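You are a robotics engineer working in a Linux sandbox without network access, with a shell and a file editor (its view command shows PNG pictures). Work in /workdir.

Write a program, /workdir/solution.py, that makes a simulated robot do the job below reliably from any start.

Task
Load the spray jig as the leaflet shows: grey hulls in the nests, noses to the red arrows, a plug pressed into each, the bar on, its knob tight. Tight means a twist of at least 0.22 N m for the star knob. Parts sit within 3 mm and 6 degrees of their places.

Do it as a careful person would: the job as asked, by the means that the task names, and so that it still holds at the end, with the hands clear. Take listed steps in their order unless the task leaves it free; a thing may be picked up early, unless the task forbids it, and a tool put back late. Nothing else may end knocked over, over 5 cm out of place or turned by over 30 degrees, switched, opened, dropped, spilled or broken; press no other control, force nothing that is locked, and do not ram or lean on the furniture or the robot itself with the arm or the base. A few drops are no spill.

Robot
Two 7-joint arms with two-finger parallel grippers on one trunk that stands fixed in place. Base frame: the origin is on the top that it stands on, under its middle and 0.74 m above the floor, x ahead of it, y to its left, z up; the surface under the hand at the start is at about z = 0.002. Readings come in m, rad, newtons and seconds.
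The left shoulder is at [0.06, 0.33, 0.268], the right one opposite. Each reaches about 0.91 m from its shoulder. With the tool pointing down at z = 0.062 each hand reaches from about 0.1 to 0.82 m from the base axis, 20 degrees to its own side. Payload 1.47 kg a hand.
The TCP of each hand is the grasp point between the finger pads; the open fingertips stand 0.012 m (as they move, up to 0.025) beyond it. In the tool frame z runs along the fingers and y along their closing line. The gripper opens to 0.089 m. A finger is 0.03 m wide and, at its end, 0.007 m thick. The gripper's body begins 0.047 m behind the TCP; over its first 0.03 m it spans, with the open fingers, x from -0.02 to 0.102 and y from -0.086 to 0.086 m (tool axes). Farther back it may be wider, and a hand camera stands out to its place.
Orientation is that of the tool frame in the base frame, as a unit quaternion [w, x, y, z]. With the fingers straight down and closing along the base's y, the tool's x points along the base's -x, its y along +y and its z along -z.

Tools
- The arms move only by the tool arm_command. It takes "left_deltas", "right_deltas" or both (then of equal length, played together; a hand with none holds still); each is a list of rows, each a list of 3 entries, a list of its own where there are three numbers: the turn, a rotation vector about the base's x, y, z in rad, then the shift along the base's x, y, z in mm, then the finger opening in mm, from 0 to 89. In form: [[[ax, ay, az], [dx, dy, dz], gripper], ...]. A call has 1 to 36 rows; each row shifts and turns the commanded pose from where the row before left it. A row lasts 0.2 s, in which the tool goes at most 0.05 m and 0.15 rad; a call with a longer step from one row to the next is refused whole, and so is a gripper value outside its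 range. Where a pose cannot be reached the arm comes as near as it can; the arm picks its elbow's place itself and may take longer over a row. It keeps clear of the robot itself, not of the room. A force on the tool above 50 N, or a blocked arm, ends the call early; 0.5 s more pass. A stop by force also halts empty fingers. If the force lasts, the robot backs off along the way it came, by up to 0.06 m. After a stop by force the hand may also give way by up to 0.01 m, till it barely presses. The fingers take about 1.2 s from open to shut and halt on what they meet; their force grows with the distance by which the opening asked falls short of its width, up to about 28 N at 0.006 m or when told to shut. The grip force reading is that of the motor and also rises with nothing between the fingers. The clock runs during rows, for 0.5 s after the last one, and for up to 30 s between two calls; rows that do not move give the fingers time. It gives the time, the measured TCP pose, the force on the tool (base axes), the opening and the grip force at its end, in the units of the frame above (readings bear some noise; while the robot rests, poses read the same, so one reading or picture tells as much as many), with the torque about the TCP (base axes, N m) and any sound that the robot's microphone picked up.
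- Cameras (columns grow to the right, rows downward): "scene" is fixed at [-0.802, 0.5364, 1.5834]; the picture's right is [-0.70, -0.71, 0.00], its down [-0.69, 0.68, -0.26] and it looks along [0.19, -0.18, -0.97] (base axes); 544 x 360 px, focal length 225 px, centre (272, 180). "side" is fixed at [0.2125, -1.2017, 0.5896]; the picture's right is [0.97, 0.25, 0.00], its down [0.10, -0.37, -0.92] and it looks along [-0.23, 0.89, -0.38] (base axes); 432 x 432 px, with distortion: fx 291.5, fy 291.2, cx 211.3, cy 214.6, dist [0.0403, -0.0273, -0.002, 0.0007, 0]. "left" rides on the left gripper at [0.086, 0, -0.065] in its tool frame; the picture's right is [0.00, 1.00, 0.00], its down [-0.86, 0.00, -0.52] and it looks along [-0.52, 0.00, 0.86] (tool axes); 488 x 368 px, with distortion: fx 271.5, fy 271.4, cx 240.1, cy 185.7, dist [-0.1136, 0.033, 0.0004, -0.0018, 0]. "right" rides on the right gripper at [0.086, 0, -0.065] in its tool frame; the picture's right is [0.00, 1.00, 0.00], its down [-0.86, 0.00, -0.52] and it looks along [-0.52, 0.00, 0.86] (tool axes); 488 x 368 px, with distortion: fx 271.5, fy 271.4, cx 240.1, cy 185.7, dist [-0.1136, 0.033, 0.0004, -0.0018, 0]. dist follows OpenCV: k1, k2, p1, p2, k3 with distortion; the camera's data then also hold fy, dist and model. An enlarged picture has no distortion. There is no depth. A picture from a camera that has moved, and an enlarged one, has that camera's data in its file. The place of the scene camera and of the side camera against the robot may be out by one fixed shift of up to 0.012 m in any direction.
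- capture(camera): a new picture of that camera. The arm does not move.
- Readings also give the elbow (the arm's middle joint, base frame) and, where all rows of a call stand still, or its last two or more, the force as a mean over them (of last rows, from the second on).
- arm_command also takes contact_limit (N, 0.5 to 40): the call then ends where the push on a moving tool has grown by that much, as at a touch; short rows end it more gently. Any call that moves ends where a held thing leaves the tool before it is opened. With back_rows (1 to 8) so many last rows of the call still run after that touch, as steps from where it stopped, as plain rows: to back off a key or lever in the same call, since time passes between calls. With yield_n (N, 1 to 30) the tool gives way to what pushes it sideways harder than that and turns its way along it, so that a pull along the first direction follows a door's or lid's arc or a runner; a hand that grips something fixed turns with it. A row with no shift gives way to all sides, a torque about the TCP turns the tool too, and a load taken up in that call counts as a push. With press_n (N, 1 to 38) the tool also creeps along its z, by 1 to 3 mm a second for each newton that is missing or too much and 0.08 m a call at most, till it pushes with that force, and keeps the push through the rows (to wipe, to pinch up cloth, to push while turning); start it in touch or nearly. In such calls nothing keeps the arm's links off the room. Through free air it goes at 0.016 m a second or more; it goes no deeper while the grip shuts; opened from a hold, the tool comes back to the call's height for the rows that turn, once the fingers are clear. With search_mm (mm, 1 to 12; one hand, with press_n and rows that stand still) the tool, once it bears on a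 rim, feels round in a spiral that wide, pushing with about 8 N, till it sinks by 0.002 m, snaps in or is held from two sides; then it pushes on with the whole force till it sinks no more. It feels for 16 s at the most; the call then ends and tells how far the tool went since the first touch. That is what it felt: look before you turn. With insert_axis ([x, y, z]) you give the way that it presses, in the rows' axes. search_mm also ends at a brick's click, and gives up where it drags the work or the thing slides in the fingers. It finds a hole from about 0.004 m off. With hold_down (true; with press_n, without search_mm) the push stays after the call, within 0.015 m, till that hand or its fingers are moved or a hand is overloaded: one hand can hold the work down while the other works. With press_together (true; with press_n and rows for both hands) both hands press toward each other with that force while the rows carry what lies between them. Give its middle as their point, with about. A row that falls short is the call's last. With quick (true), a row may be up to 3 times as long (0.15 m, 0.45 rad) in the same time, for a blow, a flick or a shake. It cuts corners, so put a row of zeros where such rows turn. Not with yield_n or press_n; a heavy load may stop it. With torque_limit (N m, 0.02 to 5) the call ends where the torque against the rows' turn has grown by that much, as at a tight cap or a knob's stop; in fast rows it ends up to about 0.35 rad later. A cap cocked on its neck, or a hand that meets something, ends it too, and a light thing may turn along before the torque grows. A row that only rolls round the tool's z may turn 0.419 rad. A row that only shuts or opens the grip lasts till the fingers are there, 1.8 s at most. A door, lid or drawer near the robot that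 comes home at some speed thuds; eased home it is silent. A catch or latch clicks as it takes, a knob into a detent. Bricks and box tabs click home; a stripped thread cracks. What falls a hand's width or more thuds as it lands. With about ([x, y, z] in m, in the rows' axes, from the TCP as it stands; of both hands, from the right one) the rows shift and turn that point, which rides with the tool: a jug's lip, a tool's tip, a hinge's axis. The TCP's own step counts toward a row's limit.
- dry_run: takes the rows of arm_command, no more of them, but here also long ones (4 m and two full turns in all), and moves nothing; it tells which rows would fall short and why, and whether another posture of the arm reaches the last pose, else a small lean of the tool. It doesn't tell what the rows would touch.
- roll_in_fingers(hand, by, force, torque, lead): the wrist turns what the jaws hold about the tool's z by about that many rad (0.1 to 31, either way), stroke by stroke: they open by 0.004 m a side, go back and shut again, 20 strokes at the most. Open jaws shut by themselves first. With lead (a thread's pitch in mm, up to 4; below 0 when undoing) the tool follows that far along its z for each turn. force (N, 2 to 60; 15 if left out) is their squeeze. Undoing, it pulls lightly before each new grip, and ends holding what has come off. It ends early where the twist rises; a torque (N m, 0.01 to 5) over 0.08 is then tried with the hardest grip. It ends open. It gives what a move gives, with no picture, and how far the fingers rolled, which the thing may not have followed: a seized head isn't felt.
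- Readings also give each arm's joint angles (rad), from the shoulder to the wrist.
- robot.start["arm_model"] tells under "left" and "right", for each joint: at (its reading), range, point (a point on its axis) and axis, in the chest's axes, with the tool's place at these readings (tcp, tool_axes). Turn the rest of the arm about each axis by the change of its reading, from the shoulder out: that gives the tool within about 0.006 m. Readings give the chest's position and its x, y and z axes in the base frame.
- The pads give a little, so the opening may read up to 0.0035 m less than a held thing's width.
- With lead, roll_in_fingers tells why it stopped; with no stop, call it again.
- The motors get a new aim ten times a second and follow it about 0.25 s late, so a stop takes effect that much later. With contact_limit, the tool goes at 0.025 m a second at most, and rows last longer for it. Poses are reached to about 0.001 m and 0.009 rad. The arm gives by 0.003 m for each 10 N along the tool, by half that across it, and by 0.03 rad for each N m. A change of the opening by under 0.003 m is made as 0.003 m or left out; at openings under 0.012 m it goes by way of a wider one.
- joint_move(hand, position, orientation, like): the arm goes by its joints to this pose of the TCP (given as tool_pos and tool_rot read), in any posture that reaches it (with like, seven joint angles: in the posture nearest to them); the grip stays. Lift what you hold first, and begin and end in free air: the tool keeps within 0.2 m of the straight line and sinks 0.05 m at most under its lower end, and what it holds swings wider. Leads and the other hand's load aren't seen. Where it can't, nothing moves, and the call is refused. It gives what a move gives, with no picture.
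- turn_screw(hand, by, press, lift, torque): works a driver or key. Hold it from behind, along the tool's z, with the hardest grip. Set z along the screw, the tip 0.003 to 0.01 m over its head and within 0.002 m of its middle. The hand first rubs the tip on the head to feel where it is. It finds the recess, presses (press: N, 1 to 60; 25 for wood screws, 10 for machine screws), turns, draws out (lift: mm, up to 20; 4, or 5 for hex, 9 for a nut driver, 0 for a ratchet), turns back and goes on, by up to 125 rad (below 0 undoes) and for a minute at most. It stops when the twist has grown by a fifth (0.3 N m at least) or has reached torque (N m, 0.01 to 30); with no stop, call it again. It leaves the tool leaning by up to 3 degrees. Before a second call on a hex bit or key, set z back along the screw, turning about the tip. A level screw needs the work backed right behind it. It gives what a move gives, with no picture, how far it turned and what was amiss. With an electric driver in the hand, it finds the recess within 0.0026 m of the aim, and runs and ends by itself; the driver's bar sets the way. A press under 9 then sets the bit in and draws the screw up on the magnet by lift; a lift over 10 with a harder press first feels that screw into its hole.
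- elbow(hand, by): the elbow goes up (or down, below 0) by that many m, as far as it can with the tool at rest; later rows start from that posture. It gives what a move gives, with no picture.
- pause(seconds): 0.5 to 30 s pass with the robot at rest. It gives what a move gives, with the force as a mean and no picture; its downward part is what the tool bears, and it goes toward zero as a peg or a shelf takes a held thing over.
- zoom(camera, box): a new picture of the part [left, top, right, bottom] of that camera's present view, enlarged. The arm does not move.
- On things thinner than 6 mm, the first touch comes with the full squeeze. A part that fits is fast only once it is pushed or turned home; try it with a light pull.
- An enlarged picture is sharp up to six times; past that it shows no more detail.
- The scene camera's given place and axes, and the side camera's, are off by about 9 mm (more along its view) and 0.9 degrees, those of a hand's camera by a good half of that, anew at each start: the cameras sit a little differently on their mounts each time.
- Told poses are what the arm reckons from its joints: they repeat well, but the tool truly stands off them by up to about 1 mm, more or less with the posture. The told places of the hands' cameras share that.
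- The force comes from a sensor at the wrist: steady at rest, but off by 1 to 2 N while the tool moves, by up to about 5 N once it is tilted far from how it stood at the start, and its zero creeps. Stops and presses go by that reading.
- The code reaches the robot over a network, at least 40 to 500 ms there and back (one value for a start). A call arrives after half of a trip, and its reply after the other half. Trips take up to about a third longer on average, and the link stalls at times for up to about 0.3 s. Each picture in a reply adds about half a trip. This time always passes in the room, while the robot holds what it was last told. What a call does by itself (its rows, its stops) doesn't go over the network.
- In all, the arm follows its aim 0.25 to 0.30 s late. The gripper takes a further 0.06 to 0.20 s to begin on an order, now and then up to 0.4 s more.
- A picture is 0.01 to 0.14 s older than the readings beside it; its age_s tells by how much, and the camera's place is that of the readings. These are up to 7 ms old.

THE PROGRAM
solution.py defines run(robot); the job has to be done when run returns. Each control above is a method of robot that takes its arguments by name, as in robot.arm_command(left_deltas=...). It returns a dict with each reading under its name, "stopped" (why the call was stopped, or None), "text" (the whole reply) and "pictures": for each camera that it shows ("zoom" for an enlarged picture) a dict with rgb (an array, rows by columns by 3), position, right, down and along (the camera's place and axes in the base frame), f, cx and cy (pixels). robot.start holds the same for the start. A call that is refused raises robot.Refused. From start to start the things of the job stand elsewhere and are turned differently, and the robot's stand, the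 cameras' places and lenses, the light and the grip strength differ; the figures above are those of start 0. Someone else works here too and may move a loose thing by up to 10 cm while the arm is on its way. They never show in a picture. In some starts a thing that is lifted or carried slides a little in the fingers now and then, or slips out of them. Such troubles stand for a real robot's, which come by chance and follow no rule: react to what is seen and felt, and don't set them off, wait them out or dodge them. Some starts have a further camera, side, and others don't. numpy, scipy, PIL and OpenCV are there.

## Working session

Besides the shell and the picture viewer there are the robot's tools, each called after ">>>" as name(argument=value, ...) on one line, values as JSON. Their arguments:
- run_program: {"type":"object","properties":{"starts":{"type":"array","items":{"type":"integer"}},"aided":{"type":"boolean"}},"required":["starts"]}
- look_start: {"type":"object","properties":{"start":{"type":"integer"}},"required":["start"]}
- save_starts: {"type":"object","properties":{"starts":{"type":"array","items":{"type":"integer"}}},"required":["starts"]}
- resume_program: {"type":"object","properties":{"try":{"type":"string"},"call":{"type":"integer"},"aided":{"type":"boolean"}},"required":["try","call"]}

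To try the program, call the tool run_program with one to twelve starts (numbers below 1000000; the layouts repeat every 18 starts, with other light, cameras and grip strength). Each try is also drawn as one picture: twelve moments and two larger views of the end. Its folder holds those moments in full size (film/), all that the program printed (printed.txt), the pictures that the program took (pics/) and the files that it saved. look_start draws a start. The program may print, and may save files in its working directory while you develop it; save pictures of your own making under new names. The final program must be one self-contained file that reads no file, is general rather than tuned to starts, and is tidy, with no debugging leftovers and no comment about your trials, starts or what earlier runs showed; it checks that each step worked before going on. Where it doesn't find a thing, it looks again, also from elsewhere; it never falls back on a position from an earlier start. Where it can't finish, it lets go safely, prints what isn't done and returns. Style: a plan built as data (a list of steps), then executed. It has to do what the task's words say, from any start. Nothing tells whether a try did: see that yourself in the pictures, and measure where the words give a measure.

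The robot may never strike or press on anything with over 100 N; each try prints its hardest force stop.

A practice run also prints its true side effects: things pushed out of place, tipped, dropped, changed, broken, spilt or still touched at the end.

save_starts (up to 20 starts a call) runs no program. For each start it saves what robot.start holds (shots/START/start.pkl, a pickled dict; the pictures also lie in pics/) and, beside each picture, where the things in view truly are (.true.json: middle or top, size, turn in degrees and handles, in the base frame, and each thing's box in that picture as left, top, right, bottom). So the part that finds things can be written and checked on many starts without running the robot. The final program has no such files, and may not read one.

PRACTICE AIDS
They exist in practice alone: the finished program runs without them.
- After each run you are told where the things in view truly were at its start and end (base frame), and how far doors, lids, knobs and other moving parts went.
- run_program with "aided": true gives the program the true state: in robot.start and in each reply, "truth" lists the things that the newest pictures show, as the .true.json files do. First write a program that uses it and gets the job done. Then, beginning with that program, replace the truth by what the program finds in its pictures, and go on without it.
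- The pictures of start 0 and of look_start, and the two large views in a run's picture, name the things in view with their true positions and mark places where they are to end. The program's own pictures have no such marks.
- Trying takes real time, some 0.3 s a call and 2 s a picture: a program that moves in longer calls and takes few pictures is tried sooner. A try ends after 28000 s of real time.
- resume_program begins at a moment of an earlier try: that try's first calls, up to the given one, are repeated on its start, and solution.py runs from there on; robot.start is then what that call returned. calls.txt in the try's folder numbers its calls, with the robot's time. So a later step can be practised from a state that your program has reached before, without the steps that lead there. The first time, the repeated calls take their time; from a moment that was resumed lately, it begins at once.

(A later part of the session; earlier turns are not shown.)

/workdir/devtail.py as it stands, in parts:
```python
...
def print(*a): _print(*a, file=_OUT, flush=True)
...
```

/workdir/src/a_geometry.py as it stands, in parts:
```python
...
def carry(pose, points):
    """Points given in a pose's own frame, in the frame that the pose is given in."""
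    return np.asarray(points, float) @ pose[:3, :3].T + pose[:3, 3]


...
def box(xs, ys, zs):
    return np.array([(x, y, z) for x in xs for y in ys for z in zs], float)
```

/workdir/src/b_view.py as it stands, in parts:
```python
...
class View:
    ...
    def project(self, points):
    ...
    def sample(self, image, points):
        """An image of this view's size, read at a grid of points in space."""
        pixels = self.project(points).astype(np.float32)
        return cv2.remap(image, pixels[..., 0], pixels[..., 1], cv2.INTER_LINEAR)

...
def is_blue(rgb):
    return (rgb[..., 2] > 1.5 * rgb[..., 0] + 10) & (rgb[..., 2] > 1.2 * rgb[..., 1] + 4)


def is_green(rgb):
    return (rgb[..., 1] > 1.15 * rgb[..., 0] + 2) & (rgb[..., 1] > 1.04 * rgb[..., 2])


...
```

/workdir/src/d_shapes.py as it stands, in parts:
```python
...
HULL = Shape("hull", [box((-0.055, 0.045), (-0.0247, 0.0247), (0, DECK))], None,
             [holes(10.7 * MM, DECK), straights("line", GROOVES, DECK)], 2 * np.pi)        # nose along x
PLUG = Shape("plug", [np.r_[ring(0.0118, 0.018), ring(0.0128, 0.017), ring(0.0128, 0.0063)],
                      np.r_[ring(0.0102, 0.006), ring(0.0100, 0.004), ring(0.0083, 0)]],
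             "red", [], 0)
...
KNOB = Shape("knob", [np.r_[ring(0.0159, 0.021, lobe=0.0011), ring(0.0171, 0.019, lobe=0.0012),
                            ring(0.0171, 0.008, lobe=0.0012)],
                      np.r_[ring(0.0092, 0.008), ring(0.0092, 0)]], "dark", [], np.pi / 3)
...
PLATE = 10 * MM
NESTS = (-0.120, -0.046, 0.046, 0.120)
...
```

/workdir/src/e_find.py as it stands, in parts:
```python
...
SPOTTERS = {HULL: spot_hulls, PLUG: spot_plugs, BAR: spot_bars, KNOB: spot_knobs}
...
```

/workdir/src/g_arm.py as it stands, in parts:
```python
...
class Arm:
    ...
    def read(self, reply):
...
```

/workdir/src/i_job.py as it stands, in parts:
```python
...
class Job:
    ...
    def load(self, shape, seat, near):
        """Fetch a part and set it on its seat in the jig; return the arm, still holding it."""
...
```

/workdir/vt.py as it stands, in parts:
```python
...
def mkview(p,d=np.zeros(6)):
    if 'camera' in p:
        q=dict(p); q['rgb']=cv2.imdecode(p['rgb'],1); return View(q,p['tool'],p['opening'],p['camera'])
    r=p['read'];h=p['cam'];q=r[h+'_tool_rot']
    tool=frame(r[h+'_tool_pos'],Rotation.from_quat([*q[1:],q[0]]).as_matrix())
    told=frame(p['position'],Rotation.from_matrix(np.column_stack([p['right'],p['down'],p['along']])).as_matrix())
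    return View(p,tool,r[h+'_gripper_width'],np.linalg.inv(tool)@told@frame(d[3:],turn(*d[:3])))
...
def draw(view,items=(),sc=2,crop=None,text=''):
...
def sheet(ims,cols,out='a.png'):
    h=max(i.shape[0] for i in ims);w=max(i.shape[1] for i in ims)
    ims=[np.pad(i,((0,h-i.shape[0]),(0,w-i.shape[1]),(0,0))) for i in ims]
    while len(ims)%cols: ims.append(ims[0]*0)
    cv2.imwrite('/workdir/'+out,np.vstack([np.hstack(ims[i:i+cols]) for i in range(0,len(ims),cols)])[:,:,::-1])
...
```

>>> run_program(starts=[9,10,11,12], aided=true)

```text
start 9: the program ran to its end; ended at 225 s after 139 calls; force stops 0; side effects: none; picture: runs/026_start9/film.png
truly, at the start (base frame, m): primed hull middle [0.321, 0.483, 0.017], turned -77.0 degrees; primed hull middle [0.336, 0.403, 0.017], turned -82.0 degrees; primed hull middle [0.479, -0.179, 0.017], turned 92.0 degrees; primed hull middle [0.479, -0.261, 0.017], turned -92.0 degrees; clamp bar middle [0.478, 0.139, 0.008], turned -89.0 degrees; masking plug middle [0.203, 0.461, 0.015], turned -79.0 degrees; masking plug middle [0.219, 0.38, 0.015], turned -79.0 degrees; masking plug middle [0.359, -0.18, 0.015], turned -90.0 degrees; masking plug middle [0.359, -0.262, 0.015], turned -90.0 degrees; star knob middle [0.108, -0.02, 0.011], turned 122.0 degrees; blue kitting tray middle [0.285, 0.434, 0.007], turned -79.0 degrees; leaflet middle [0.638, 0.142, 0.133], turned -89.0 degrees; blue kitting tray middle [0.434, -0.22, 0.007], turned -90.0 degrees
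truly, at the end (base frame, m): primed hull middle [0.386, 0.241, 0.025], turned -73.0 degrees; primed hull middle [0.333, 0.403, 0.017], turned -83.0 degrees; primed hull middle [0.272, 0.051, 0.017], turned 119.0 degrees; primed hull middle [0.419, -0.111, 0.02], turned 75.0 degrees; clamp bar middle [0.478, 0.139, 0.008], turned -89.0 degrees; masking plug middle [0.203, 0.461, 0.015], turned -79.0 degrees; masking plug middle [0.219, 0.38, 0.015], turned -79.0 degrees; masking plug middle [0.359, -0.18, 0.015], turned -90.0 degrees; masking plug middle [0.359, -0.262, 0.015], turned -90.0 degrees; star knob middle [0.066, -0.007, 0.011], turned 36.0 degrees; blue kitting tray middle [0.434, -0.22, 0.007], turned -90.0 degrees; shipping label middle [0.259, -0.61, 0.075], turned -90.0 degrees; label feeder middle [0.285, -0.61, 0.038], turned -90.0 degrees; green model box middle [0.074, -0.57, 0.021], turned -2.0 degrees
 END real 201s cpu 8s robot 224s calls 139 pics 52

start 10: the program ran to its end; ended at 183 s after 125 calls; force stops 0; side effects: none; picture: runs/026_start10/film.png
truly, at the start (base frame, m): primed hull middle [0.387, 0.362, 0.017], turned -72.0 degrees; primed hull middle [0.409, 0.283, 0.017], turned -77.0 degrees; primed hull middle [0.352, -0.315, 0.017], turned 97.0 degrees; primed hull middle [0.359, -0.397, 0.017], turned -87.0 degrees; clamp bar middle [0.484, -0.023, 0.008], turned -92.0 degrees; masking plug middle [0.293, 0.25, 0.015], turned -74.0 degrees; masking plug middle [0.233, -0.325, 0.015], turned -85.0 degrees; masking plug middle [0.24, -0.407, 0.015], turned -85.0 degrees; star knob middle [0.239, 0.006, 0.012], turned 32.0 degrees; leaflet middle [0.642, -0.041, 0.133], turned -91.0 degrees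; blue kitting tray middle [0.354, 0.31, 0.007], turned -74.0 degrees; blue kitting tray middle [0.311, -0.36, 0.007], turned -85.0 degrees
truly, at the end (base frame, m): primed hull middle [0.448, 0.22, 0.019], turned 105.0 degrees; primed hull middle [0.318, 0.096, 0.023], turned 6.0 degrees; primed hull middle [0.352, -0.314, 0.017], turned 100.0 degrees; primed hull middle [0.338, -0.167, 0.025], turned -37.0 degrees; clamp bar middle [0.484, -0.023, 0.008], turned -92.0 degrees; masking plug middle [0.271, 0.329, 0.015], turned -74.0 degrees; masking plug middle [0.293, 0.25, 0.015], turned -74.0 degrees; masking plug middle [0.233, -0.325, 0.015], turned -85.0 degrees; masking plug middle [0.24, -0.407, 0.015], turned -85.0 degrees; star knob middle [0.239, 0.006, 0.012], turned 32.0 degrees; blue kitting tray middle [0.354, 0.31, 0.007], turned -74.0 degrees; blue kitting tray middle [0.311, -0.36, 0.007], turned -85.0 degrees; leaflet middle [0.642, -0.041, 0.133], turned -91.0 degrees
 END real 171s cpu 7s robot 183s calls 125 pics 48

start 11: the program ran to its end; ended at 193 s after 122 calls; force stops 0; side effects: none; picture: runs/026_start11/film.png
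truly, at the start (base frame, m): primed hull middle [0.336, 0.397, 0.017], turned -105.0 degrees; primed hull middle [0.313, 0.319, 0.017], turned -110.0 degrees; primed hull middle [0.445, -0.335, 0.017], turned 70.0 degrees; primed hull middle [0.415, -0.411, 0.017], turned -114.0 degrees; clamp bar middle [0.501, 0.068, 0.008], turned -95.0 degrees; masking plug middle [0.334, -0.29, 0.015], turned -112.0 degrees; masking plug middle [0.303, -0.366, 0.015], turned -112.0 degrees; star knob middle [0.179, -0.23, 0.011], turned 5.0 degrees; blue kitting tray middle [0.281, 0.371, 0.007], turned -107.0 degrees; leaflet middle [0.648, 0.01, 0.133], turned -90.0 degrees; blue kitting tray middle [0.388, -0.356, 0.007], turned -112.0 degrees
truly, at the end (base frame, m): primed hull middle [0.454, 0.097, 0.025], turned -67.0 degrees; primed hull middle [0.379, 0.053, 0.037], turned 0.0 degrees; primed hull middle [0.39, -0.201, 0.017], turned -76.0 degrees; primed hull middle [0.418, -0.413, 0.017], turned -113.0 degrees; clamp bar middle [0.501, 0.068, 0.008], turned -95.0 degrees; masking plug middle [0.198, 0.353, 0.015], turned -107.0 degrees; masking plug middle [0.334, -0.29, 0.015], turned -112.0 degrees; masking plug middle [0.303, -0.366, 0.015], turned -112.0 degrees; star knob middle [0.179, -0.23, 0.011], turned 5.0 degrees; blue kitting tray middle [0.388, -0.356, 0.007], turned -112.0 degrees; blue kitting tray middle [0.281, 0.371, 0.007], turned -107.0 degrees; shipping label middle [0.259, -0.71, 0.075], turned -90.0 degrees; label feeder middle [0.285, -0.71, 0.038], turned -90.0 degrees; green model box middle [0.074, -0.67, 0.021], turned -2.0 degrees
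 END real 175s cpu 7s robot 193s calls 122 pics 45

start 12: the program ran to its end; ended at 159 s after 119 calls; force stops 0; side effects: none; picture: runs/026_start12/film.png
truly, at the start (base frame, m): primed hull middle [0.353, 0.381, 0.017], turned -68.0 degrees; primed hull middle [0.382, 0.304, 0.017], turned -73.0 degrees; primed hull middle [0.334, -0.384, 0.017], turned 69.0 degrees; primed hull middle [0.303, -0.46, 0.017], turned -115.0 degrees; clamp bar middle [0.468, -0.057, 0.008], turned -90.0 degrees; masking plug middle [0.241, 0.339, 0.015], turned -70.0 degrees; masking plug middle [0.269, 0.262, 0.015], turned -70.0 degrees; masking plug middle [0.224, -0.338, 0.015], turned -113.0 degrees; masking plug middle [0.192, -0.413, 0.015], turned -113.0 degrees; star knob middle [0.21, -0.09, 0.011], turned -47.0 degrees; leaflet middle [0.637, -0.057, 0.133], turned -89.0 degrees; blue kitting tray middle [0.277, -0.404, 0.007], turned -113.0 degrees; blue kitting tray middle [0.325, 0.327, 0.007], turned -70.0 degrees
truly, at the end (base frame, m): primed hull middle [0.396, 0.016, 0.025], turned -5.0 degrees; primed hull middle [0.364, 0.363, 0.017], turned -73.0 degrees; primed hull middle [0.366, -0.314, 0.018], turned 71.0 degrees; primed hull middle [0.3, -0.459, 0.017], turned -115.0 degrees; clamp bar middle [0.468, -0.057, 0.008], turned -90.0 degrees; masking plug middle [0.241, 0.339, 0.015], turned -70.0 degrees; masking plug middle [0.269, 0.262, 0.015], turned -70.0 degrees; masking plug middle [0.224, -0.338, 0.015], turned -113.0 degrees; masking plug middle [0.192, -0.413, 0.015], turned -113.0 degrees; star knob middle [0.18, -0.16, 0.011], turned -31.0 degrees; blue kitting tray middle [0.325, 0.327, 0.007],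 turned -70.0 degrees; blue kitting tray middle [0.277, -0.405, 0.007], turned -113.0 degrees; leaflet middle [0.637, -0.057, 0.133], turned -89.0 degrees
 END real 156s cpu 7s robot 159s calls 119 pics 46
```

```bash
cd /workdir; grep -h -E "^(DROP|TROUBLE|CRASH)" runs/026_*/dev.txt | sed -E 's/ +/ /g' | cut -c1-170; n=$(grep -n "knob slipped" runs/025_start2/dev.txt | head -1 | cut -d: -f1); W=200 ./L 025_start2 $((n-4)) $((n+1))
cat > t1.py <<'E'
exec(open('vt.py').read())
import re
def drops(pref):
    for d in sorted(glob.glob(f'/workdir/runs/{pref}*')):
        run=d.split('/')[-1]; L=None
        for line in open(d+'/dev.txt'):
            m=re.match(r'DROP (\w+) from .* to (\[.*?\]) tilt (\S+) yaw (\S+) .* pic (\d+)',line)
            if m:
                L=L or pickle.load(open(d+'/log.pkl','rb')); k=int(m[5])
                ps=[L[k-1]]+[p for p in L[k:k+3] if 'look_at<views' in p['tag']]
                yield run,{s.name:s for s in SPOTTERS}[m[1]],np.array(eval(m[2])),float(m[3]),float(m[4]),ps
E
cp t1.py drops.py
cat > t1.py <<'E'
exec(open('drops.py').read())
ims=[]
for run,shape,c,t,yaw,ps in drops('026'):
    if shape is HULL and t>3:
        for p in ps[1:3]: ims.append(draw(mkview(p),[],sc=1,crop=(c,250),text=f"{run[-2:]} tilt {t:.0f}"))
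sheet(ims[:24],6)
E
python3 t1.py
```

```text
DROP hull from [0.391 0.151 0.109] to [0.448, 0.22, 0.019] tilt 162 yaw 105.0 dist 0.089 jig [-0.084 -0.26 0.019] pic 14
DROP hull from [0.363 0.08 0.121] to [0.318, 0.096, 0.023] tilt 172 yaw 6.0 dist 0.048 jig [ 0.046 -0.136 0.023] pic 23
DROP hull from [ 0.357 -0.314 0.091] to [0.352, -0.314, 0.017] tilt 0 yaw 100.0 dist 0.005 jig [0.013 0.274 0.017] pic 32
DROP hull from [ 0.359 -0.16 0.104] to [0.338, -0.167, 0.025] tilt 0 yaw -37.0 dist 0.022 jig [0.027 0.127 0.025] pic 41
TROUBLE the knob has been moved
DROP hull from [0.365 0.056 0.089] to [0.379, 0.054, 0.037] tilt 90 yaw 0.0 dist 0.014 jig [-0.014 -0.044 0.037] pic 14
DROP hull from [0.379 0.129 0.104] to [0.454, 0.097, 0.025] tilt 0 yaw -67.0 dist 0.081 jig [-0.089 -0.087 0.025] pic 23
DROP hull from [ 0.412 -0.409 0.088] to [0.418, -0.413, 0.017] tilt 0 yaw -113.0 dist 0.007 jig [-0.054 0.423 0.017] pic 32
DROP hull from [ 0.379 -0.197 0.091] to [0.39, -0.201, 0.017] tilt 10 yaw -76.0 dist 0.012 jig [-0.026 0.211 0.017] pic 41
TROUBLE the left arm can't get there
DROP hull from [0.375 0.005 0.098] to [0.396, 0.016, 0.025] tilt 180 yaw -5.0 dist 0.024 jig [-0.031 -0.057 0.025] pic 14
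TROUBLE the hull has been moved
DROP hull from [ 0.297 -0.457 0.093] to [0.3, -0.459, 0.017] tilt 0 yaw -115.0 dist 0.004 jig [0.065 0.418 0.017] pic 26
DROP hull from [ 0.338 -0.246 0.086] to [0.366, -0.314, 0.018] tilt 165 yaw 71.0 dist 0.073 jig [-0.001 0.273 0.018] pic 35
DROP knob from [ 0.21 -0.092 0.088] to [0.18, -0.16, 0.011] tilt 180 yaw -31.0 dist 0.074 jig [0.185 0.119 0.011] pic 44
DROP hull from [0.33 0.403 0.094] to [0.333, 0.403, 0.017] tilt 0 yaw -83.0 dist 0.003 jig [ 0.033 -0.293 0.017] pic 14
DROP hull from [0.363 0.229 0.094] to [0.386, 0.241, 0.025] tilt 0 yaw -73.0 dist 0.026 jig [-0.02 -0.132 0.025] pic 23
DROP hull from [ 0.403 -0.066 0.113] to [0.419, -0.111, 0.02] tilt 165 yaw 75.0 dist 0.047 jig [-0.054 0.22 0.02 ] pic 32
DROP hull from [ 0.347 -0.011 0.109] to [0.272, 0.051, 0.017] tilt 171 yaw 119.0 dist 0.097 jig [0.094 0.059 0.017] pic 41
DROP knob from [ 0.108 -0.02 0.089] to [0.066, -0.007, 0.011] tilt 180 yaw 36.0 dist 0.044 jig [0.3 0.117 0.011] pic 50
 fit track knob x1 [225.8 21.1 2.9] yaw 5.1 moved [0.7 -0.6 -0. ] agree [0.7] | true [0.224, 0.022, 0.012] yaw -175.0 tilt 0 err [1.8 -0.9 1.4]
 fit track knob x3 [224.8 22.2 2.1] yaw 4.8 moved [-0.2 0.4 -0.8] agree [0.88, 0.81, 0.71] | true [0.224, 0.022, 0.012] yaw -175.0 tilt 0 err [0.8 0.2 0.6]
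 #193 261s l set_fingers<pick<drop<_run [225.2 21.8 35.2] [124.6 0.1 0.1] F[0.4, 0.1, 0.0] w31.9 
 #194 262s l follow<pick<drop<_run [225.5 22.1 111.9] [124.6 0.2 0.1] F[0.5, -0.1, -0.2] w0.0 stopped in row 6 (left hand): the held thing left the tool; the commanded pose is now the measured one 
TROUBLE the knob slipped out of the fingers
 #195 264s l follow<recover<drop<_run [225.6 22.1 111.8] [124.6 0.1 0.1] F[0.3, 0.0, -0.3] w0.0 
```

View /workdir/a.png

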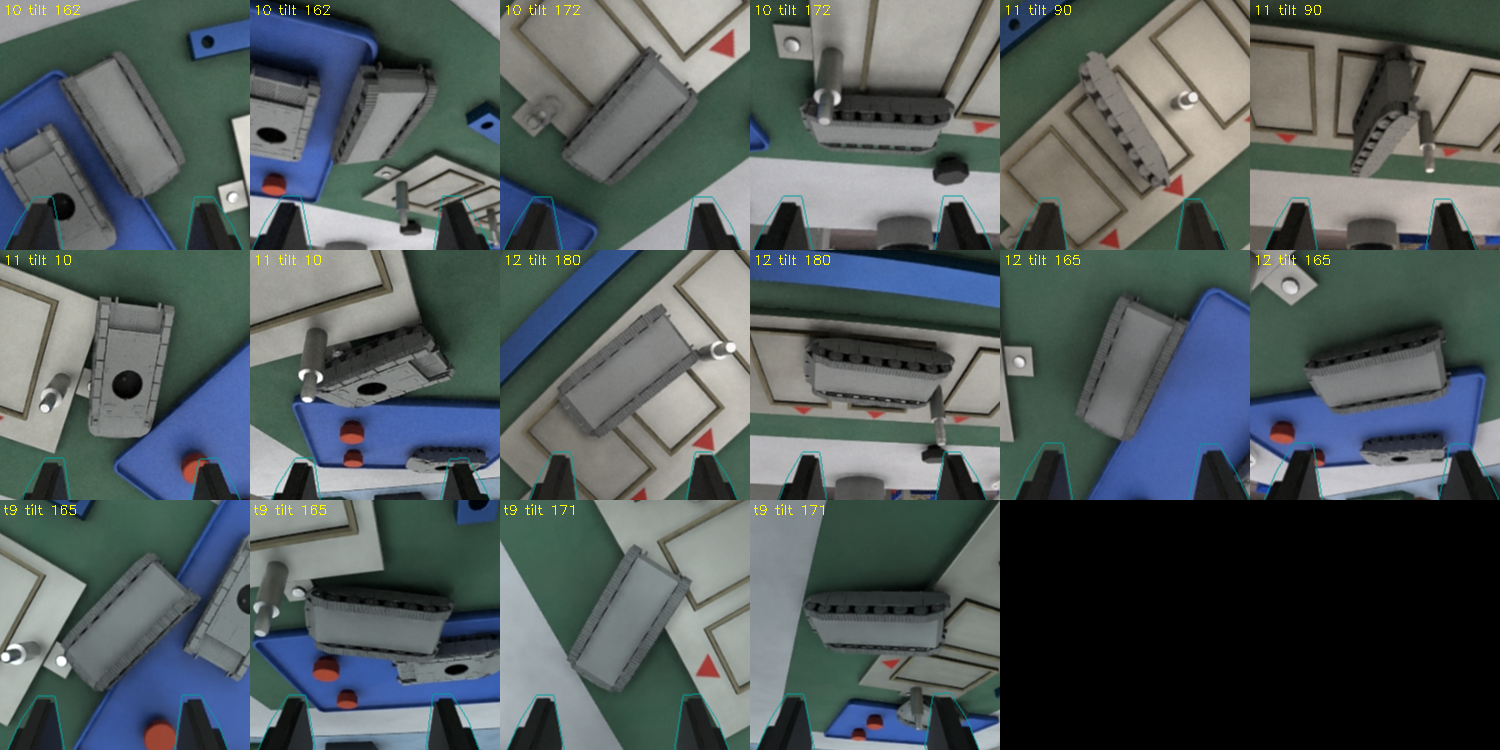

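```bash
cd /workdir; cat > t1.py <<'E'
exec(open('drops.py').read())
L=LOG('025_start4')
out=[]
for p in L[:60:3]:
    if p['cam']=='left':
        rgb=cv2.imdecode(p['rgb'],1).astype(np.float32); g=is_green(rgb); b=is_blue(rgb)
        out.append((p['n'],int(np.percentile(rgb.max(2),95)),np.median(rgb[g],axis=0).astype(int).tolist() if g.sum()>500 else None,np.median(rgb[b],axis=0).astype(int).tolist() if b.sum()>3000 else None))
for o in out: print(o)
ims=[]
for pref in ('025','026'):
  for run,shape,c,t,yaw,ps in drops(pref):
    if shape is KNOB or shape is PLUG and (c[2]>0.016 or 5<t<175):
        for p in ps[1:3]: ims.append(draw(mkview(p),[],sc=2,crop=(c,170),text=f"{run[-2:]} t{t:.0f} z{c[2]*1000:.0f}"))
print(len(ims)); sheet(ims[:48],8)
E
python3 t1.py
```

```text
(16, 199, [69, 95, 78], [45, 64, 115])
(23, 175, [64, 87, 72], [41, 61, 110])
(30, 189, [67, 90, 75], [43, 65, 118])
(38, 187, [60, 82, 68], [49, 74, 125])
(45, 166, [63, 88, 73], [56, 80, 141])
(52, 190, [58, 80, 66], [54, 79, 138])
40
```

View /workdir/a.png

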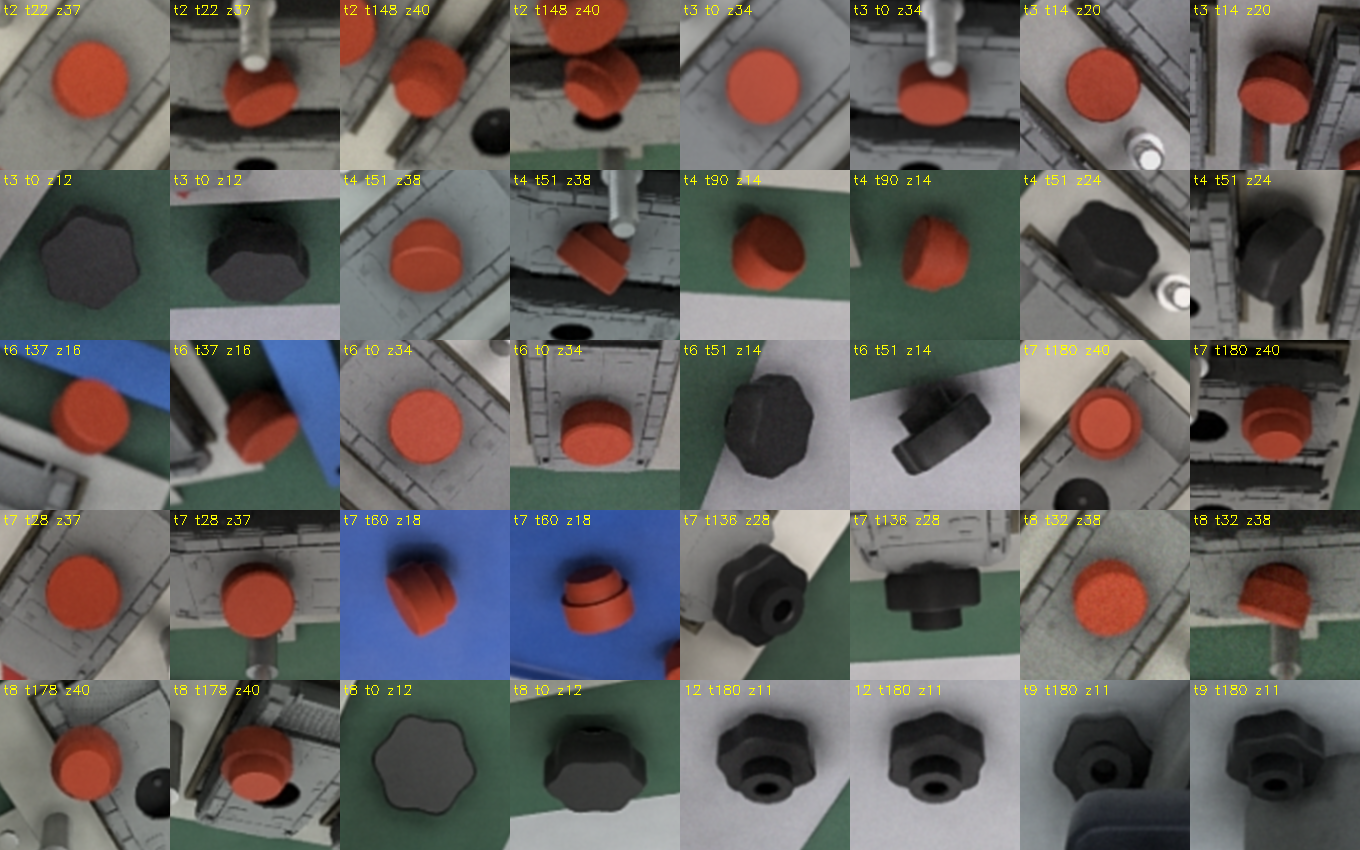

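```bash
cd /workdir; cat > t1.py <<'E'
exec(open('drops.py').read())
def plate_colour(L,cam):
    p=[p for p in L if p['cam']==cam][0]; v=mkview(p); jig=[q['jig'] for q in L if q['cam']==cam and q['jig'] is not None][0]
    raw=cv2.imdecode(p['rgb'],1).astype(np.float32)
    pts=carry(jig,box(np.linspace(-0.03,0.03,5),NESTS,[PLATE]))
    return np.median(v.sample(raw,pts[None])[0],axis=0)
ims=[]
for run,shape,c,t,yaw,ps in drops('026'):
    if shape is HULL and t>3:
        L=LOG(run); w=plate_colour(L,ps[1]['cam'])
        for p in ps[1:3]:
            v=mkview(p); raw=cv2.imdecode(p['rgb'],1).astype(np.float32)
            n=cv2.GaussianBlur(raw,(0,0),0.7)/w
            if p is ps[1]:
                print(run,w, (v.sample(n,(c+np.array([[0,0,0.011]]))[None])).round(2))
            light=n.mean(2); warm=(n[...,2]-n[...,0])/light
            m=(light<0.83)&(warm>0.02)&~is_green(n*190)&~is_blue(n*190)&(light>0.1)
            im=(n*190).clip(0,255).astype(np.uint8); im2=im.copy(); im2[m]=(255,0,255)
            cc=v.project(c)
            ims.append(np.vstack([cv2.getRectSubPix(i,(240,170),(float(cc[0]),float(cc[1]))) for i in (im,im2)]))
sheet(ims[:18],6)
E
python3 t1.py
```

```text
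026_start10 [173.3218 171.271  164.6421] [[[0.73 0.75 0.77]]]
026_start10 [173.3218 171.271  164.6421] [[[0.63 0.65 0.67]]]
026_start11 [167.5781 158.5322 144.2676] [[[0.87 0.88 0.9 ]]]
026_start11 [170.6484 170.208  161.082 ] [[[0.19 0.22 0.22]]]
026_start12 [173.5684 171.2051 164.2852] [[[0.73 0.75 0.77]]]
026_start12 [192.666  190.4453 184.0942] [[[0.54 0.56 0.58]]]
026_start9 [139.4941 146.9043 142.1094] [[[0.78 0.8  0.83]]]
026_start9 [139.4941 146.9043 142.1094] [[[0.73 0.75 0.78]]]
```

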